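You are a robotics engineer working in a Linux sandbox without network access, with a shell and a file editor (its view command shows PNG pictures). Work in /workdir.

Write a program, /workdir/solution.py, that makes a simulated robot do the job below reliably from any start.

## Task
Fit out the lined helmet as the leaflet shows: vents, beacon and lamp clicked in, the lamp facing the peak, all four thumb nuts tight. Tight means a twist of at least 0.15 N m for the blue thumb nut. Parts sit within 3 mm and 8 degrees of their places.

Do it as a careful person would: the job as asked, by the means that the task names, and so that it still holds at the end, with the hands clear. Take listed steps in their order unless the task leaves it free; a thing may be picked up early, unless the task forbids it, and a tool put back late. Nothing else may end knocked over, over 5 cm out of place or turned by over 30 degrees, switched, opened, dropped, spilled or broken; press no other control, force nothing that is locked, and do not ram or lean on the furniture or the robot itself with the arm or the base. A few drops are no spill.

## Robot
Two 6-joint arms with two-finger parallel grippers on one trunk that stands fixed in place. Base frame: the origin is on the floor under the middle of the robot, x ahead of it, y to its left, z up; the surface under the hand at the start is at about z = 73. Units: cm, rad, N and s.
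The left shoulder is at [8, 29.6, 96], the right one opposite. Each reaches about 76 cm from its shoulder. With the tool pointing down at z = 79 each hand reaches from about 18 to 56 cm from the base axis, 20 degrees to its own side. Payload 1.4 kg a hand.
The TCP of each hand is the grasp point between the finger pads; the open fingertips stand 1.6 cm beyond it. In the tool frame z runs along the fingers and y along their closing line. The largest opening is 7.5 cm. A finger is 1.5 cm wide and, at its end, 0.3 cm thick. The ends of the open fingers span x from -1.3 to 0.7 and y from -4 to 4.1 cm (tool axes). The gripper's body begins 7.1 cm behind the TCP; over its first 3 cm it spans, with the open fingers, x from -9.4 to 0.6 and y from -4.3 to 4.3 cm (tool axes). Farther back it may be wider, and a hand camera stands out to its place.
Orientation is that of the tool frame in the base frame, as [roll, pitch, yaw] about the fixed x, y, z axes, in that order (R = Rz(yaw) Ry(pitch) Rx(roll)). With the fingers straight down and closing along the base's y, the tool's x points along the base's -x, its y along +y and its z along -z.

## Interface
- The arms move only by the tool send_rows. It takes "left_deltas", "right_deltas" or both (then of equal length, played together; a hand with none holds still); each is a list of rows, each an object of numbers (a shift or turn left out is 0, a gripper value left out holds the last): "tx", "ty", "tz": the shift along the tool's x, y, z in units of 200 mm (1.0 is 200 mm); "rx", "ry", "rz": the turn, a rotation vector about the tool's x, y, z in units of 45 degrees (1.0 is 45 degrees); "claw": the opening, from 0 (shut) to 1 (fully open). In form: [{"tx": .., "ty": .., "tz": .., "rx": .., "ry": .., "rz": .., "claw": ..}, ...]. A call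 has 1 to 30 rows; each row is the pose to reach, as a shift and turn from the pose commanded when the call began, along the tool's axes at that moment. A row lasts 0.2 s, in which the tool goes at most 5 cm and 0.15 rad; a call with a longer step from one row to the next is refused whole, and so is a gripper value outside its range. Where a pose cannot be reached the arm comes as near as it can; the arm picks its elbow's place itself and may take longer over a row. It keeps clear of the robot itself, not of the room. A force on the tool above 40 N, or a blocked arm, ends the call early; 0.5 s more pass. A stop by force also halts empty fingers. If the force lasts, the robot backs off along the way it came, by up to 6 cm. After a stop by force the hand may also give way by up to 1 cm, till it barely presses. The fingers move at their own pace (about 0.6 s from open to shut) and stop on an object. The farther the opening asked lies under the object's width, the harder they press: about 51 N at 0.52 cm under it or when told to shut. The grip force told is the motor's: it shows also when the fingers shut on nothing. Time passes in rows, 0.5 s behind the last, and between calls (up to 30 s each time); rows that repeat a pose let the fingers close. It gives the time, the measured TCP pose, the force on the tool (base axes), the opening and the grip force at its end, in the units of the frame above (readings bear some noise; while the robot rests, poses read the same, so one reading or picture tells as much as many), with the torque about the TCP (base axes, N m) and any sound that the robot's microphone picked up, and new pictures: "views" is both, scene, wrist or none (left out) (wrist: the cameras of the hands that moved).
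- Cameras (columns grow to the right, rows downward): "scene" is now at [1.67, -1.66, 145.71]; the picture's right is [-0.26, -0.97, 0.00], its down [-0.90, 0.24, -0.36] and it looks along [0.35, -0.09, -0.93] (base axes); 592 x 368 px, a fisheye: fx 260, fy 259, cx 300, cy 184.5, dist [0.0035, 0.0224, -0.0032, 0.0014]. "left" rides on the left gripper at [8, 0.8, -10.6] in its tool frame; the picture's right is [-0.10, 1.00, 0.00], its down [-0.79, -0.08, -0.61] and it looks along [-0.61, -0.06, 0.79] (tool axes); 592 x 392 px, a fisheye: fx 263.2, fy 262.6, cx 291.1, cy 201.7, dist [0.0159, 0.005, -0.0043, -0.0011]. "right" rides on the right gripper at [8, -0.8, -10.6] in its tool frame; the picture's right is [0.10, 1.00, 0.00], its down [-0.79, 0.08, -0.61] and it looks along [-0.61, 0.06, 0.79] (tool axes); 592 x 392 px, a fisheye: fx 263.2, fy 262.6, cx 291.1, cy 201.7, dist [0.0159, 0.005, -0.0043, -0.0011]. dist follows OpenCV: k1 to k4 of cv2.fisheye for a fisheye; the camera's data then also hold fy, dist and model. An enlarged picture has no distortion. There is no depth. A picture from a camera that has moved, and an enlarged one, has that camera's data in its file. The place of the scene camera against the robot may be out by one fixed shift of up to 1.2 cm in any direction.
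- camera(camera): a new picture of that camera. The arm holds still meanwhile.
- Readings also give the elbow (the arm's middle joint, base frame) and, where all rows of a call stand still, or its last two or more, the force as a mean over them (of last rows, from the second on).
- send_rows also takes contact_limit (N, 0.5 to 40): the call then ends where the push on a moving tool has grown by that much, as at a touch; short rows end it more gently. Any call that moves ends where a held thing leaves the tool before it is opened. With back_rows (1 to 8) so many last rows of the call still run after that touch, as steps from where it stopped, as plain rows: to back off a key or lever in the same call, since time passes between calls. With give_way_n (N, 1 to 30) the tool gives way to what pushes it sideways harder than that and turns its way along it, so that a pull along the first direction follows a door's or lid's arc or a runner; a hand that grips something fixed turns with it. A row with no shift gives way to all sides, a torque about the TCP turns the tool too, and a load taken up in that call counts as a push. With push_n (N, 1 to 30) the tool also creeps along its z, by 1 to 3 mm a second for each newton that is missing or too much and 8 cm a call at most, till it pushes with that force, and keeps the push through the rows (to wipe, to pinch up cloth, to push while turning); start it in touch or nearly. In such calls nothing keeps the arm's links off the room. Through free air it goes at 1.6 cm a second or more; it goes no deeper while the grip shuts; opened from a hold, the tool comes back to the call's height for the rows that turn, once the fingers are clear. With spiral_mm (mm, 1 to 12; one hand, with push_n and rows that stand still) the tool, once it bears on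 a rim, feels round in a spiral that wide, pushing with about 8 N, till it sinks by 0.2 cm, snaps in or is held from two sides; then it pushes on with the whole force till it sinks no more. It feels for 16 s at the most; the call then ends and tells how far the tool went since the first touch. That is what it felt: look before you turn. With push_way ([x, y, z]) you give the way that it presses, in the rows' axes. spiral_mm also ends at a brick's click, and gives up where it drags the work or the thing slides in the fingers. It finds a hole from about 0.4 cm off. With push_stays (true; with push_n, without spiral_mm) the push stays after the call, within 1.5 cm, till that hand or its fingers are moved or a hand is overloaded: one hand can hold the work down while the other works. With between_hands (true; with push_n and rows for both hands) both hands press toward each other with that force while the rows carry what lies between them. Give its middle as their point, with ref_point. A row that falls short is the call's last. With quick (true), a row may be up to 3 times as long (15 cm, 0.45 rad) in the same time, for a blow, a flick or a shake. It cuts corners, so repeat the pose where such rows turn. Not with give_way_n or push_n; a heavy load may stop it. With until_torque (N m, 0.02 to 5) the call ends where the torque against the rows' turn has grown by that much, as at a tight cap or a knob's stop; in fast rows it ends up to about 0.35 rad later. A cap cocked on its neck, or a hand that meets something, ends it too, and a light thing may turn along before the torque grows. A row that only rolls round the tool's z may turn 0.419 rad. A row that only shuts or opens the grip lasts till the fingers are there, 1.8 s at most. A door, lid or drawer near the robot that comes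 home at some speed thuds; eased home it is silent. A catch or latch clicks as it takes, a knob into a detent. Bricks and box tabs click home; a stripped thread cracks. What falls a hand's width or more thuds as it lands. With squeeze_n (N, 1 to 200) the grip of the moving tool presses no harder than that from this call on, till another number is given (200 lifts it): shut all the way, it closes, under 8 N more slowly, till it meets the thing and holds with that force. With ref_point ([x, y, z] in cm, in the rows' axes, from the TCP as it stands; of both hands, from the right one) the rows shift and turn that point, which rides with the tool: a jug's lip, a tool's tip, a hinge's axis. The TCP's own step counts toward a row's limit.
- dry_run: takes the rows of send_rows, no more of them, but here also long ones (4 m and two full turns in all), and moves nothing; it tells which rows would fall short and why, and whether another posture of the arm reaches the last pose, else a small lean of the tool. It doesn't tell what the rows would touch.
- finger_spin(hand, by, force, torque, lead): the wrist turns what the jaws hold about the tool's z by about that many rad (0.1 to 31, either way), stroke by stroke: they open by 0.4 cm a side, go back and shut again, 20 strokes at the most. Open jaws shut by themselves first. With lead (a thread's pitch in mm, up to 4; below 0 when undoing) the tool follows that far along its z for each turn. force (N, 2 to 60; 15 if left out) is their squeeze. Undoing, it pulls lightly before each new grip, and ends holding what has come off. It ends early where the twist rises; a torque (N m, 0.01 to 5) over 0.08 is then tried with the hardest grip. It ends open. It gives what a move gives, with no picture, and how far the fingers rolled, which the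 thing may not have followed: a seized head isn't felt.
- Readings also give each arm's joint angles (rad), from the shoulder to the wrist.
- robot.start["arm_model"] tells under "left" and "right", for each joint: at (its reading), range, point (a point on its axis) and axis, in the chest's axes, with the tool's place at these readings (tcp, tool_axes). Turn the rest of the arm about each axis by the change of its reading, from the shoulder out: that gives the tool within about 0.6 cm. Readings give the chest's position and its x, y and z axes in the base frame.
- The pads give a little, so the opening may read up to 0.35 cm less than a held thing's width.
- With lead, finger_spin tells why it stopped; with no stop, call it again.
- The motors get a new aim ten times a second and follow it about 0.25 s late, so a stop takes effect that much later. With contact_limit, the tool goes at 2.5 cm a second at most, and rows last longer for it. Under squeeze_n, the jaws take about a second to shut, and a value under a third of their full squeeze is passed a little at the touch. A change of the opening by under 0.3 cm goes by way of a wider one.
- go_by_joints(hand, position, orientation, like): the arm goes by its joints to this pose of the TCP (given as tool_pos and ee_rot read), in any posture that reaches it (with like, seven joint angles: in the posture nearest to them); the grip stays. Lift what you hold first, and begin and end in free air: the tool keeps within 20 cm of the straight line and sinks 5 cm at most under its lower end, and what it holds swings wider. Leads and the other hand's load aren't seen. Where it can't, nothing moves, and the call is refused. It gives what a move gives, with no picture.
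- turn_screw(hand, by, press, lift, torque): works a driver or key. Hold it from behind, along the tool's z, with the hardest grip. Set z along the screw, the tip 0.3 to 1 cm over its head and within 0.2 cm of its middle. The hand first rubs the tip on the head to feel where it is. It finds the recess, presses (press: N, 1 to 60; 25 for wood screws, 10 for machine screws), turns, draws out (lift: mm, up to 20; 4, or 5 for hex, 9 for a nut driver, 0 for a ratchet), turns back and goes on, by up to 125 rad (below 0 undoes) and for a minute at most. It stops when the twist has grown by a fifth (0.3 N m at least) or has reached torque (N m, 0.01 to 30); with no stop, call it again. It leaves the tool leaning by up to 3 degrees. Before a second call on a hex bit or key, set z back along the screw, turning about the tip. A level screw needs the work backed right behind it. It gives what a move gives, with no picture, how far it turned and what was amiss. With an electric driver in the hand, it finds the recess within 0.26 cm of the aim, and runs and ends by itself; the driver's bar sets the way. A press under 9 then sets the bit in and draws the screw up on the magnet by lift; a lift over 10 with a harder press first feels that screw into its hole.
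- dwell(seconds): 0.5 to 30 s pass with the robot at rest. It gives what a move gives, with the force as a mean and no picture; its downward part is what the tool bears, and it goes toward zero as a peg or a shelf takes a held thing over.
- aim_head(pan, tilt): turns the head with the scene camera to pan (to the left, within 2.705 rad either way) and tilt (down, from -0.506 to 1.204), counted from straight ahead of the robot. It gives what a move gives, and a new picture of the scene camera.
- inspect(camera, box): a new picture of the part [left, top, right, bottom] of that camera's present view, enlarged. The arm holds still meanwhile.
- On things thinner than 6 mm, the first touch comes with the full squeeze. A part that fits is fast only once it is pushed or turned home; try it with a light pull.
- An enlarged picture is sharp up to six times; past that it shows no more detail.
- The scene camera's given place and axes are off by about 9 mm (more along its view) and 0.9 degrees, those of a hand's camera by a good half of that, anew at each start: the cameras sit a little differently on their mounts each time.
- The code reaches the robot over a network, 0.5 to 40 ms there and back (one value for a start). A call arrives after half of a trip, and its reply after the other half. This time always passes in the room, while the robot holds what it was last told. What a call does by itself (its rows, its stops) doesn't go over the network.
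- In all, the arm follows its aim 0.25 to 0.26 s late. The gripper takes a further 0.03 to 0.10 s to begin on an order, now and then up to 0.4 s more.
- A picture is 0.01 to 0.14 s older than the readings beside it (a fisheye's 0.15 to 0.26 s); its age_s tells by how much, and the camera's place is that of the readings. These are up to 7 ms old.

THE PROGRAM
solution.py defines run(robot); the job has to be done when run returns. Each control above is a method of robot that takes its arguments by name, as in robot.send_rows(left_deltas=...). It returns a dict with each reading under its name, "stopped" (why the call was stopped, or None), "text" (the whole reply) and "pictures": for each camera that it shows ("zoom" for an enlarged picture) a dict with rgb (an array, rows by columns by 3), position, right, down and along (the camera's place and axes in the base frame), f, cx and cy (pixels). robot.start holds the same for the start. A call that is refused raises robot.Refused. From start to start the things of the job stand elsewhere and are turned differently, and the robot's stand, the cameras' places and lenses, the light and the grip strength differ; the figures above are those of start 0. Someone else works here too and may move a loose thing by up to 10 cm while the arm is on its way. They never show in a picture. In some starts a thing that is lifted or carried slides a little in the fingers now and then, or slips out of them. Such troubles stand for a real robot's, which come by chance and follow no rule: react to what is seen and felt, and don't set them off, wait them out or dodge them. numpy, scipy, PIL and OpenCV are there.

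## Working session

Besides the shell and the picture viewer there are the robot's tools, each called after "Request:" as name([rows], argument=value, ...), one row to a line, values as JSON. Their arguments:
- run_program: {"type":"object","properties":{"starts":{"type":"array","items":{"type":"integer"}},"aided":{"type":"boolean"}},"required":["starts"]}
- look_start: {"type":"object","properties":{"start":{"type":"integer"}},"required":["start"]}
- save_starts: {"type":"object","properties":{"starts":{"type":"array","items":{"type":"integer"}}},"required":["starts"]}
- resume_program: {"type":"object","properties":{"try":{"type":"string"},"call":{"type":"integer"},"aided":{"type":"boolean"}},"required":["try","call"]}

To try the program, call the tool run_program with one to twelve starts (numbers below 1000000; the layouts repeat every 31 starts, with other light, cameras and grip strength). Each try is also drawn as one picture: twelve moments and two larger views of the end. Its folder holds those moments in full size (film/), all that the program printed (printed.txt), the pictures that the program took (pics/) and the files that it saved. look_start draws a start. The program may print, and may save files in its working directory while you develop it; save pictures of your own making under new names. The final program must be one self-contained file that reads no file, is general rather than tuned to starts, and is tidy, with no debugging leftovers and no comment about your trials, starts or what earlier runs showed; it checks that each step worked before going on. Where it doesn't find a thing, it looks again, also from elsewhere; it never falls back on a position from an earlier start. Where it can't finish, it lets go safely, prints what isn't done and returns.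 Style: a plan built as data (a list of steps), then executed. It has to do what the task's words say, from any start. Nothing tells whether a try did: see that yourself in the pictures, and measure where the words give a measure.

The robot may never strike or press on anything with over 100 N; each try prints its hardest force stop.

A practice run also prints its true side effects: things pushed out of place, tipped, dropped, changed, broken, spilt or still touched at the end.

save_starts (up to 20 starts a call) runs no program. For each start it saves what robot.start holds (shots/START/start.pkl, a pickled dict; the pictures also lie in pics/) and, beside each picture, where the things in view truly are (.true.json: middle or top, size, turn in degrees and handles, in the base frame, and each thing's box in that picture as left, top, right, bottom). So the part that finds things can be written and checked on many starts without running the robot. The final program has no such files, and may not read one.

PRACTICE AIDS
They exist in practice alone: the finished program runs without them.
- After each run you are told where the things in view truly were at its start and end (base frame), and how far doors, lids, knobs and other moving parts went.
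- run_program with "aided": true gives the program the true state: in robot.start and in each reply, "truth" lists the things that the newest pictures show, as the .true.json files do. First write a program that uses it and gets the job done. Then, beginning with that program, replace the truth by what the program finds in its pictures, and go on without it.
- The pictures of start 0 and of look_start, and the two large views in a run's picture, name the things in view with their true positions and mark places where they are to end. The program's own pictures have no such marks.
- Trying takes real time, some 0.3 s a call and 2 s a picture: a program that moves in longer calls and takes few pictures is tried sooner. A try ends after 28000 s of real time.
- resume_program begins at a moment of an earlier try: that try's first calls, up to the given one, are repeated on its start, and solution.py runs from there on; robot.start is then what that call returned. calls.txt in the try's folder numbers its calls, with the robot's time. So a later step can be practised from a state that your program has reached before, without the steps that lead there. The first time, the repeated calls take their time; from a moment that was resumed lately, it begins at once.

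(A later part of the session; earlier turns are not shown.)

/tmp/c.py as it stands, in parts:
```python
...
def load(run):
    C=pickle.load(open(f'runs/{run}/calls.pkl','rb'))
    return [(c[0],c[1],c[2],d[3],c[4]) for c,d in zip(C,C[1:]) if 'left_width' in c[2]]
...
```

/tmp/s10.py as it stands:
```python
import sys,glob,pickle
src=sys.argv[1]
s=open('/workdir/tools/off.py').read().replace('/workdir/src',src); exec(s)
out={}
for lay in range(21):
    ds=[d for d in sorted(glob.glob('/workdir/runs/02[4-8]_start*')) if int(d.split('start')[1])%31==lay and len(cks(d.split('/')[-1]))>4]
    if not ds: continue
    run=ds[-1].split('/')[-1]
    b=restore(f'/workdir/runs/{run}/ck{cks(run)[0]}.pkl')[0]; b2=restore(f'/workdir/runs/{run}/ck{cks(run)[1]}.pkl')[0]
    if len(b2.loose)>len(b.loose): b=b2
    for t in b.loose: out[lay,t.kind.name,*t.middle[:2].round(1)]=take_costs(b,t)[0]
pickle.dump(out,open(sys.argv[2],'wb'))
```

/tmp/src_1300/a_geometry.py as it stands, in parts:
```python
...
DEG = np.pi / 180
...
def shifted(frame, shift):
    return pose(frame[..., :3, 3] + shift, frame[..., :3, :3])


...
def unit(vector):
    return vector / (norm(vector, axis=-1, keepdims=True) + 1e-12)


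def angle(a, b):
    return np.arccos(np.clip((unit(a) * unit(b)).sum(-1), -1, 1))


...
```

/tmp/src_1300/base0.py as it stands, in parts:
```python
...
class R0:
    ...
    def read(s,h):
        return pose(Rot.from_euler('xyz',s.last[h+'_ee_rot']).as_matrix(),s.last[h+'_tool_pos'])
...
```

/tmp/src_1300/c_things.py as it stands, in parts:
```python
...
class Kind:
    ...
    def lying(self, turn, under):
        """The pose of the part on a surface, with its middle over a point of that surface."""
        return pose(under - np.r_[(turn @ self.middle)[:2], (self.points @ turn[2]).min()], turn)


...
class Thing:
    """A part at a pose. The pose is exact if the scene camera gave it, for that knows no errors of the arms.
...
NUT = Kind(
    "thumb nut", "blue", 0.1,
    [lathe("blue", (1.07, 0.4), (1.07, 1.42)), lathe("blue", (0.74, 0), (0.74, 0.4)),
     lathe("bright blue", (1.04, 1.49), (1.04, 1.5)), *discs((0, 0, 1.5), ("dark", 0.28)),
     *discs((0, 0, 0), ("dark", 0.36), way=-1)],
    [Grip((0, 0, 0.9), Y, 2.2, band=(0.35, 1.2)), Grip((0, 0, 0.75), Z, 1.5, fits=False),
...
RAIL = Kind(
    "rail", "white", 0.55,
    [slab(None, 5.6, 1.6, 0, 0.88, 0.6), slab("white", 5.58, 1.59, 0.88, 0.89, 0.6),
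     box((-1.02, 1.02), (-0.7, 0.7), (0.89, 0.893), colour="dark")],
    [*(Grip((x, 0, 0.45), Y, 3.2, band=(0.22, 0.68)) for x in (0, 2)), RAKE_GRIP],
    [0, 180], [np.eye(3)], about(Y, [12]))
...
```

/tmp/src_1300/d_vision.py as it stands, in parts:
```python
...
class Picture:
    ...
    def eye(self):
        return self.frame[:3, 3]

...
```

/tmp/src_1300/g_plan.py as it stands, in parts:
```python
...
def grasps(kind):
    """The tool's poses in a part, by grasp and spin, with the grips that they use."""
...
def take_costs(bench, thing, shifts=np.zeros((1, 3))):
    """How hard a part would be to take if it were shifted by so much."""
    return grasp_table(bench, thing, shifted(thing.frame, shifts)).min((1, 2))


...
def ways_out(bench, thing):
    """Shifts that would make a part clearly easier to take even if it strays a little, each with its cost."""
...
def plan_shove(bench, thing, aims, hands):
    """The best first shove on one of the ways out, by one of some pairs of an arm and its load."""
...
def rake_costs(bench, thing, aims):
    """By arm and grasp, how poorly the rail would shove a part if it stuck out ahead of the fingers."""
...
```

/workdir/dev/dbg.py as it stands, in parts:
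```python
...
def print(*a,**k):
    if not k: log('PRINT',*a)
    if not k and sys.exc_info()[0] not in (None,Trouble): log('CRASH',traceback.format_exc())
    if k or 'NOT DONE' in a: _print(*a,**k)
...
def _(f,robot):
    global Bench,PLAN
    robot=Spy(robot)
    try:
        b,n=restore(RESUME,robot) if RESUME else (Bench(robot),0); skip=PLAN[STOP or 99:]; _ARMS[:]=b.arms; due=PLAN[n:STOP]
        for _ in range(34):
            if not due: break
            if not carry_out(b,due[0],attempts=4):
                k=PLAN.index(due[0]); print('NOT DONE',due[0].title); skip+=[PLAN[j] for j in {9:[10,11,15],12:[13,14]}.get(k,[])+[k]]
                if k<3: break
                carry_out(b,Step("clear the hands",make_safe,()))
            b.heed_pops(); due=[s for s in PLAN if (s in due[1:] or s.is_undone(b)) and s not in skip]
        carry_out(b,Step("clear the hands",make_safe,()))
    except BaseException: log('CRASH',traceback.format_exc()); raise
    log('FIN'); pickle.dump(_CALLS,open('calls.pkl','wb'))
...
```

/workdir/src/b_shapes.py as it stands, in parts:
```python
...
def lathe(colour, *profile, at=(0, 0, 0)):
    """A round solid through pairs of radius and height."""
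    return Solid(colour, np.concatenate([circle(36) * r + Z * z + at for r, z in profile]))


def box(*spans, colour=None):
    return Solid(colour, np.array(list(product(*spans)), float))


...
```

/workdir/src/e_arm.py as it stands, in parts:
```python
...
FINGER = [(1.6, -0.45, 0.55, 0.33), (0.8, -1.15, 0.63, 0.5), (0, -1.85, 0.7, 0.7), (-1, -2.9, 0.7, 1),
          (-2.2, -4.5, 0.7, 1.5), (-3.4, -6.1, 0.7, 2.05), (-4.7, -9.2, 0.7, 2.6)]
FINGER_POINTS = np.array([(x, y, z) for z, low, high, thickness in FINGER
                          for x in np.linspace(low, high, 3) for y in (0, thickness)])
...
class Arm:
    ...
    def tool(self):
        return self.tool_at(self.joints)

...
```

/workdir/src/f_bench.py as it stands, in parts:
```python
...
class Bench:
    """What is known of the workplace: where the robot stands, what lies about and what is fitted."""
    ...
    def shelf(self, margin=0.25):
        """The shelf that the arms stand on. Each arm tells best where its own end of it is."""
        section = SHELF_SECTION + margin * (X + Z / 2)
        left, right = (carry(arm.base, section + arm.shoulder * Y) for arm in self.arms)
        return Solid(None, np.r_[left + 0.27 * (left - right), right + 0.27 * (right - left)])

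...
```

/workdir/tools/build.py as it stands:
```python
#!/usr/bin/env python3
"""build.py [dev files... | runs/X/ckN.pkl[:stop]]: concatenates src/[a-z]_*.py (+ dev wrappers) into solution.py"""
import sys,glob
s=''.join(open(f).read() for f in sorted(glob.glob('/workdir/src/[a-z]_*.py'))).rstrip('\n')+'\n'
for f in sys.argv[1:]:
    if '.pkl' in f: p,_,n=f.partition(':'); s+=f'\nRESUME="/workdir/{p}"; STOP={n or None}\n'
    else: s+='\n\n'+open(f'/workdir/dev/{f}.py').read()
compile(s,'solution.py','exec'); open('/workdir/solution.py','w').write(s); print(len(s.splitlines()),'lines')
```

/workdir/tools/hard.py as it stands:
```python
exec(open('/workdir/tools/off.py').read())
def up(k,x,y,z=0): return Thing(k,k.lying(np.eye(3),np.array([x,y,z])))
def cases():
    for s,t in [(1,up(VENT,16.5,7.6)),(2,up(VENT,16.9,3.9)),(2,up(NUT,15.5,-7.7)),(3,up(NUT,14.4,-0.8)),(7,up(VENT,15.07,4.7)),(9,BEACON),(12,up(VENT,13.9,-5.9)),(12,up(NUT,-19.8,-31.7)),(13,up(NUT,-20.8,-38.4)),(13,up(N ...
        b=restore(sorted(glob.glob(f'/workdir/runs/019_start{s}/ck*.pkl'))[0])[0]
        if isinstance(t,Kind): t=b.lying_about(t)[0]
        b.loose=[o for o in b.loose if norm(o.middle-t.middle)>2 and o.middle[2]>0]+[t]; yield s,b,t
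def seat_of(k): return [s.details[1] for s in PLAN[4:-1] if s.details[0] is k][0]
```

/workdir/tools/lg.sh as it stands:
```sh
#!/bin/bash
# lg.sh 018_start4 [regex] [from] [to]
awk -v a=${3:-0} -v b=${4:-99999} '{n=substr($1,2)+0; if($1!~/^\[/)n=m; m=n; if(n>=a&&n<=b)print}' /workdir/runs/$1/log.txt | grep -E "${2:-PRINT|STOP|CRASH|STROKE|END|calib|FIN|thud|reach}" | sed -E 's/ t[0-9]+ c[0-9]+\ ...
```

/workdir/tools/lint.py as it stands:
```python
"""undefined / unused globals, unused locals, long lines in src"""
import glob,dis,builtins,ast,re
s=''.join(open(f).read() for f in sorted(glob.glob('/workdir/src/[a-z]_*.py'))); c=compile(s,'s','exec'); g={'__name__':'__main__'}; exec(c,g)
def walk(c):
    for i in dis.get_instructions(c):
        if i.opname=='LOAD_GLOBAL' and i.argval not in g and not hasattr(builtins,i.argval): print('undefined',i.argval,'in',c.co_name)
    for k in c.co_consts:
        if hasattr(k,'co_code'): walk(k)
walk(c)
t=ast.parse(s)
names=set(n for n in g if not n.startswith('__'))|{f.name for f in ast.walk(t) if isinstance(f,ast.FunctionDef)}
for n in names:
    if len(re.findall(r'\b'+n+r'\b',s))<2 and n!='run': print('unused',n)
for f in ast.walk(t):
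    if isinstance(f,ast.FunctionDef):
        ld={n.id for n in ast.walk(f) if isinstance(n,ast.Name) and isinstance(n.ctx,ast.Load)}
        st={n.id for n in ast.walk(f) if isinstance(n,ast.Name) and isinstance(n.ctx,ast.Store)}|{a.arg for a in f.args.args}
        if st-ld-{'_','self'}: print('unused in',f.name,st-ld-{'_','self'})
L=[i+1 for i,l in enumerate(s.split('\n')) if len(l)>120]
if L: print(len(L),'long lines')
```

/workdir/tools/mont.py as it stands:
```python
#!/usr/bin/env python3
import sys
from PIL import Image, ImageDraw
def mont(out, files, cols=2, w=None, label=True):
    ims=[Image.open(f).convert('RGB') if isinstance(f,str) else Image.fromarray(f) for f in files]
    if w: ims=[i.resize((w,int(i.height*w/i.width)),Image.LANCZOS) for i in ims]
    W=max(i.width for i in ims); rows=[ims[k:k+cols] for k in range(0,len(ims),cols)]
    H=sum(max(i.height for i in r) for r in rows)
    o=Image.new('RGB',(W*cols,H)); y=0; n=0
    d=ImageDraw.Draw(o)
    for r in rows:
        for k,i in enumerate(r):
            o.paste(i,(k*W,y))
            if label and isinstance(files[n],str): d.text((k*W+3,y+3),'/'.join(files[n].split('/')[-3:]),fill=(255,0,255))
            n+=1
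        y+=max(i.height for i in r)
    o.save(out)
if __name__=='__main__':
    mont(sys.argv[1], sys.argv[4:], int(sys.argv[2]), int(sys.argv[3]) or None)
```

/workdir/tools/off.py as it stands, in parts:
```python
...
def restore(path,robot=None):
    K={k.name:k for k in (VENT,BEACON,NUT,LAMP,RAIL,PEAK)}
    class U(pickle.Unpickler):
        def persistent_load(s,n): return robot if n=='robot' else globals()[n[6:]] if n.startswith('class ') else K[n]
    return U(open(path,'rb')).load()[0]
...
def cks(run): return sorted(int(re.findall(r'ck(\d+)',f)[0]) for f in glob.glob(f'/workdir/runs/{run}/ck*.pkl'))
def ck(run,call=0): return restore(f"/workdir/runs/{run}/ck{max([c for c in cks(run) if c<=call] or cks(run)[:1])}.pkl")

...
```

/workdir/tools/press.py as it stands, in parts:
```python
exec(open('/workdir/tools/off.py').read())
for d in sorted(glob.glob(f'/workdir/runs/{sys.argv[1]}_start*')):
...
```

```bash
cd /workdir; python3 - <<'E'
import sys; sys.path.insert(0,'tools'); from ed import sub
sub('e',(('TRUNK = [box','SHELF_SECTION ='),'''TRUNK = [box((-20, 16), (-46, 46), (77.6, 80)), box((-20, 16.25), (-46, 46), (80, 86)), lathe(None, (6, 80), (9, 155)),
         *(lathe(None, (6.3, 80), (6.3, 100), at=(6, y, 0)) for y in (30, -30))]
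'''),
('''np.tile(0.1 * (FINGER_POINTS[:, 2] == FINGER[-1][0]), 2)''','np.zeros(2 * len(FINGER_POINTS))'),('(8.7, 0, -11.9, 2.2)','(8.7, 0, -12.1, 2.2)'))
E
OMP_NUM_THREADS=1 python3 /tmp/s10.py /workdir/src /tmp/o2.pkl; python3 - <<'E' 2>/dev/null
import pickle
a,b=(pickle.load(open(f'/tmp/o{k}.pkl','rb')) for k in (1,2)); print(len(a))
for k in a:
    if abs(a[k]-b[k])>0.25 or b[k]>3: print(*k,round(a[k],1),round(b[k],1))
E
for s in 230 261 292; do echo == $s; W=150 tools/lg.sh 028_start$s "SHOVE\?|PLAN nut \[-(19|2)|PRINT|SEARCH" | head -32; done
```

```text
252
1 vent 16.9 7.6 3.1 2.1
2 vent 16.9 3.9 inf inf
3 thumb nut 14.5 -0.8 inf inf
9 beacon 20.8 33.7 4.0 4.0
13 thumb nut -21.0 -38.4 inf inf
13 thumb nut -20.2 -3.7 3.2 inf
14 vent 16.8 9.1 inf inf
20 vent 15.8 7.0 inf inf
== 230
[121] SEARCH ['nut']
[746] PRINT screw the peak's far nut tight: the nut is not where it was
== 261
[111] SEARCH ['nut']
[130] SHOVE? nut [-20.31 -6.68 .75] tilt 0 yaw 2 [('l', False), ('r', False)] [-0. -7. 1.4] [.5 -.87 2.2] left [-0. -3. 0.] z [-.16 -.05 -.99] cost 1.
[130] SHOVE? nut [-20.31 -6.68 .75] tilt 0 yaw 2 [('l', False), ('r', False)] [-0. -7. 1.4] [.5 -.87 2.2] left [-0. -3. 0.] z [-.19 .07 -.98] cost 1.6
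[147] SHOVE? nut [-20.28 -9.35 .75] tilt 0 yaw 2 [('l', False), ('r', False)] cost inf
[559] PRINT screw the rail's front nut tight: the nut is not where it was
[946] PRINT screw the peak's near nut tight: the nut is not where it was
[955] SEARCH ['nut']
[989] PRINT screw the peak's near nut tight: the nut is not where it was
[999] SEARCH ['nut']
[1033] PRINT screw the peak's near nut tight: the nut is not where it was
[1042] SEARCH ['nut']
[1082] PRINT screw the peak's near nut tight: the nut is not where it was
[1082] PRINT NOT DONE screw the peak's near nut tight
== 292
[117] SEARCH ['nut']
[133] SHOVE? nut [-20.52 -6.66 .75] tilt 0 yaw 16 [('l', False), ('r', False)] [-0. -7. 1.44] [1. -1.73 1.65] left [0. 3. 0.] z [-.58 .11 -.81] cost 3
[133] SHOVE? nut [-20.52 -6.66 .75] tilt 0 yaw 16 [('l', True)] [-0. -7. 1.44] [1. -1.73 1.65] left [-0. -5. 0.] z [-.13 .35 -.93] cost 3.3
[133] SHOVE? nut [-20.52 -6.66 .75] tilt 0 yaw 16 [('l', True)] [-0. -7. 1.44] [1. -1.73 1.65] left [-0. -5. 0.] z [-.08 -.03 -1.] cost 2.9
[133] SHOVE? nut [-20.52 -6.66 .75] tilt 0 yaw 16 [('r', True)] [-0. -7. 1.44] [1. -1.73 1.65] right [-0. -5. 0.] z [-.55 .75 -.36] cost 2.7
[133] SHOVE? nut [-20.52 -6.66 .75] tilt 0 yaw 16 [('r', True)] [-0. -7. 1.44] [1. -1.73 1.65] right [-0. -5. 0.] z [-.25 .02 -.97] cost 2.5
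[133] SHOVE? nut [-20.52 -6.66 .75] tilt 0 yaw 16 [('l', False), ('r', False)] [-0. -7. 1.44] [1. -1.73 1.65] left [0. 3. 0.] z [-.57 .11 -.81] cost 3
[151] SHOVE? nut [-20.22 -3.71 .75] tilt 0 yaw 16 [('l', False), ('r', False)] cost inf
[354] PRINT click in the beacon: the left arm was stopped: stopped in row 1 (left hand): the held thing left the tool; the commanded pose is now the m
[452] PRINT lay the rail on its studs: the right arm was stopped: stopped in row 10 (right hand): the held thing left the tool; the commanded pose is 
[498] SHOVE? nut [-20.22 -3.71 .75] tilt 0 yaw 16 [('l', False), ('r', False)] [-0. -10. 1.75] [0. 20. 3.37] left [0. 3. 0.] z [-.51 .2 -.84] cost 2.4
[498] SHOVE? nut [-20.22 -3.71 .75] tilt 0 yaw 16 [('l', False), ('r', False)] [-0. -10. 1.75] [0. 20. 3.37] left [0. 3. 0.] z [-.53 .21 -.82] cost 2.
[516] SHOVE? nut [-19.81 -.75 .75] tilt 0 yaw 16 [('l', False), ('r', False)] [0. 14. 3.06] left [0. 3. 0.] z [-.44 .32 -.84] cost 1.3
[533] SHOVE? nut [-18.86 1.92 .75] tilt 0 yaw 16 [('l', False), ('r', False)] [0. 7. 3.62] left [0. 3. 0.] z [-.32 .34 -.88] cost 1.8
[550] SHOVE? nut [-18.62 4.93 .75] tilt 0 yaw 16 [('l', False), ('r', False)] [0. 10. 4.78] [-1.6 2.77 4.8] right [0. 3. 0.] z [-.35 .36 -.87] cost 1.
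[568] SHOVE? nut [-18.85 7.92 .76] tilt 0 yaw 16 [('l', False), ('r', False)] cost inf
[584] PRINT screw the rail's rear nut tight: the right arm was stopped: out of reach
[609] PRINT screw the rail's rear nut tight: the left arm was stopped: stopped in row 5 (left hand): the force on the tool passed its limit at 40 N (t
[1186] PRINT screw the peak's near nut tight: the nut is not where it was
[1196] SEARCH ['nut']
[1221] PRINT screw the peak's near nut tight: the nut is not where it was
[1230] SEARCH ['nut']
[1274] PRINT screw the peak's near nut tight: the left arm was stopped: out of reach
```

```bash
cd /workdir; cat > /tmp/s11.py <<'E'
import sys,glob,pickle
src=sys.argv[1]
s=open('/workdir/tools/off.py').read().replace('/workdir/src',src); exec(s)
def up(k,x,y,z=0): return Thing(k,k.lying(np.eye(3),np.array([x,y,z])))
for run in ('028_start230','028_start261','028_start292','026_start199','028_start229'):
    b,_=ck(run,500); b.loose=[]; o=[]
    for xy in [(-21,-38.4),(-20.75,-38.4),(-19.8,-31.7),(-20.5,-6.6),(-20.3,-6.6),(-20.3,-9.4),(-20.3,-3.7),(-20.3,-15),(-20.3,0),(-19,8),(-20.5,20)]:
        t=up(NUT,*xy); b.loose=[t]; o.append(take_costs(b,t)[0])
    print(src[-4:],run,np.round(o,1))
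E
(OMP_NUM_THREADS=1 python3 /tmp/s11.py /tmp/src_1300 >/tmp/o1.txt &  OMP_NUM_THREADS=1 python3 /tmp/s11.py /workdir/src >/tmp/o2.txt; wait); cat /tmp/o1.txt /tmp/o2.txt
```

```text
1300 028_start230 [2.2 1.2 0.7 inf 3.8 1.3 4.2 0.5 inf 2.3 1.7]
1300 028_start261 [1.7 1.2 0.7 inf 3.3 1.3 4.2 0.5 inf 2.3 1.8]
1300 028_start292 [1.5 1.1 0.7 inf 3.  1.5 3.3 0.5 4.2 3.  1.6]
1300 026_start199 [1.2 1.1 0.7 inf 3.  2.  4.3 0.5 inf 2.4 1.6]
1300 028_start229 [0.4 0.4 0.5 inf 3.5 inf 4.  1.  inf 2.  0.4]
/src 028_start230 [1.8 1.2 0.7 inf inf 1.3 inf 0.5 inf 2.6 1.5]
/src 028_start261 [1.5 1.1 0.7 inf inf 1.3 inf 0.5 inf 2.6 1.7]
/src 028_start292 [1.3 1.1 0.7 inf inf 1.8 inf 0.5 inf 3.  1.4]
/src 026_start199 [1.1 1.  0.7 inf inf 2.  inf 0.5 inf 2.7 1.5]
/src 028_start229 [0.4 0.4 0.6 inf inf inf inf 0.9 inf 2.  0.4]
```

```bash
cd /workdir; python3 - <<'E'
import sys; sys.path.insert(0,'tools'); from ed import sub
sub('e',(('TRUNK = [box','SHELF_SECTION ='),'''TRUNK = [box((-20, 16), (-46, 46), (77.6, 85.75)), box((14, 16.25), (-46, 46), (80, 86)),
         lathe(None, (6, 80), (9, 155)), *(lathe(None, (6.3, 80), (6.3, 100), at=(6, y, 0)) for y in (30, -30))]
'''),('(8.7, 0, -12.1, 2.2)','(8.7, 0, -11.9, 2.2)'))
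E
OMP_NUM_THREADS=1 python3 /tmp/s11.py /workdir/src; cat /tmp/a.py
```

```text
/src 028_start230 [2.2 1.2 0.7 4.2 3.8 1.3 inf 0.5 inf 2.6 1.7]
/src 028_start261 [1.7 1.2 0.8 inf inf 1.2 inf 0.5 inf 2.6 1.8]
/src 028_start292 [1.5 1.1 0.8 4.1 3.6 1.8 inf 0.5 inf 3.  1.6]
/src 026_start199 [1.2 1.1 0.8 inf inf 1.3 inf 0.5 inf 2.7 1.6]
/src 028_start229 [0.4 0.4 0.6 inf inf inf inf 1.  inf 2.  0.4]
exec(open('/workdir/tools/hard.py').read())
def cs():
    yield from cases()
    b,_=ck('025_start168',183); yield 168,b,min(b.lying_about(NUT),key=lambda t:t.middle[1])
for n,(s,b,t) in enumerate(cs()):
    if n%2!=int(sys.argv[1]): continue
    o=[]; t0=time.time(); m=t.middle; hands=[(a,None) for a in b.arms]
    if take_costs(b,t)<3.5: continue
    else:
        sh=ways_out(b,t); c=plan_shove(b,t,sh,hands).cost; o.append(f'bare {c:.1f}')
        if c>2:
            e=rake_costs(b,t,sh); tr=plan_chain(b,b.lying_about(RAIL)[0],e); o.append(f'RAKE {e[e<99]} chain {tr.cost:.1f} {tr.is_last}')
            a,g=divmod(e.argmin(),len(e)//2)
            if e.min()<c-1: hands=[(b.arms[a],Thing(RAIL,inv(grasps(RAIL)[0][g,0])))]
        for i in range(10):
            v=plan_shove(b,t,sh,hands)
            if v.cost>99: break
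            o.append(f'{v.arm.name[0]}{v.way[:2]*v.length}c{v.cost:.1f}t{angle(v.tool[:3,2],-Z)/DEG:.0f}'); t.frame=shifted(t.frame,v.way*v.length)
            sh=[(c,s_) for c,s_ in ways_out(b,t) if unit(s_)@v.way>-.6]
    print(s,t.kind.name,m[:2],*o,f'take {take_costs(b,t)[0]:.1f} all {plan_seating(b,t,seat_of(t.kind)).cost:.1f}',f'{time.time()-t0:.0f}s',flush=True)
```

```bash
cd /workdir; cat > /tmp/s12.py <<'E'
exec(open('/workdir/tools/hard.py').read())
x=float(sys.argv[1])
for run in ('028_start230','028_start261','028_start292','026_start199'):
    b=restore(f'/workdir/runs/{run}/ck{cks(run)[0]}.pkl')[0]; t=up(NUT,x,-6.66)
    b.loose=[o for o in b.loose if norm(o.middle-t.middle)>2]+[t]
    o=[]; t0=time.time(); m=t.middle; hands=[(a,None) for a in b.arms]
    o.append(f'take {take_costs(b,t)[0]:.1f}')
    sh=ways_out(b,t); c=plan_shove(b,t,sh,hands).cost; o.append(f'aims {[np.r_[s[:2],c].round(1).tolist() for c,s in sh]} bare {c:.1f}')
    if c>2:
        e=rake_costs(b,t,sh); o.append(f'RAKE {e[e<99]}')
        a,g=divmod(e.argmin(),len(e)//2)
        if e.min()<c-1: hands=[(b.arms[a],Thing(RAIL,inv(grasps(RAIL)[0][g,0])))]
    for i in range(10):
        v=plan_shove(b,t,sh,hands)
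        if v.cost>99: break
        o.append(f'{v.arm.name[0]}{v.way[:2]*v.length}c{v.cost:.1f}t{angle(v.tool[:3,2],-Z)/DEG:.0f}'); t.frame=shifted(t.frame,v.way*v.length)
        sh=[(c,s_) for c,s_ in ways_out(b,t) if unit(s_)@v.way>-.6]
    print(run,m[:2],*o,f'take {take_costs(b,t)[0]:.1f}',f'{time.time()-t0:.0f}s',flush=True)
E
export OMP_NUM_THREADS=1; (python3 /tmp/s12.py -20.3 >/tmp/o1.txt & python3 /tmp/s12.py -20.55 >/tmp/o2.txt; wait); cat /tmp/o1.txt /tmp/o2.txt
```

```text
028_start230 [-20.3   -6.66] take 3.8 aims [[-0.0, -7.0, 1.4], [1.0, -1.7, 2.4]] bare 1.7 l[-0.  -0.9]c3.6t11 l[-0. -3.]c1.5t11 take 0.8 35s
028_start261 [-20.3   -6.66] take 3.8 aims [[-0.0, -7.0, 1.4], [1.0, -1.7, 2.4]] bare 3.6 RAKE [2.36 3.38 1.79 2.4 ] r[-0. -5.]c2.2t8 take 0.8 27s
028_start292 [-20.3   -6.66] take 3.6 aims [[-0.0, -7.0, 1.4], [1.0, -1.7, 2.3]] bare 1.6 l[-0. -3.]c1.5t11 take 1.2 21s
026_start199 [-20.3   -6.66] take inf aims [[-0.0, -7.0, 1.5], [1.0, -1.7, 2.4], [0.9, -0.5, 2.7], [1.0, 0.0, 3.6], [0.0, 20.0, 3.7], [0.5, 0.9, 5.8], [-0.5, -0.9, 6.0]] bare 2.8 RAKE [2.54 3.32 2.39 2.7 ] l[-0. -3.]c1.6t11 take 1.2 32s
028_start230 [-20.55  -6.66] take 4.4 aims [[-0.0, -7.0, 1.5], [1.0, -1.7, 1.9], [0.9, -0.5, 2.8]] bare inf RAKE [2.65 3.72 2.32 3.01] r[-0. -5.]c2.3t66 take 0.9 31s
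028_start261 [-20.55  -6.66] take 4.4 aims [[-0.0, -7.0, 1.5], [1.0, -1.7, 1.8], [0.9, -0.5, 2.8]] bare inf RAKE [2.95 3.67 2.27 2.62] r[-0. -5.]c2.3t66 take 1.0 32s
028_start292 [-20.55  -6.66] take 4.1 aims [[-0.0, -7.0, 1.4], [1.0, -1.7, 1.8], [0.9, -0.5, 2.5]] bare inf RAKE [2.61 3.79 2.24 2.92] r[-0. -5.]c2.3t68 take 0.9 30s
026_start199 [-20.55  -6.66] take 4.2 aims [[-0.0, -7.0, 1.5], [1.0, -1.7, 1.8], [0.9, -0.5, 2.6]] bare inf RAKE [2.84 3.74 2.27 2.57] r[-0. -5.]c2.2t67 take 0.9 29s
```

```bash
cd /workdir; python3 - <<'E'
import sys; sys.path.insert(0,'tools'); from ed import sub
sub('e',('max(self.opening, opening or 0)','opening or self.opening'))
sub('j',('attempts=6','attempts=8'))
E
sed -i 's/attempts=4/attempts=5/' dev/dbg.py; python3 tools/build.py dbg && python3 tools/lint.py
```

```text
2460 lines
```

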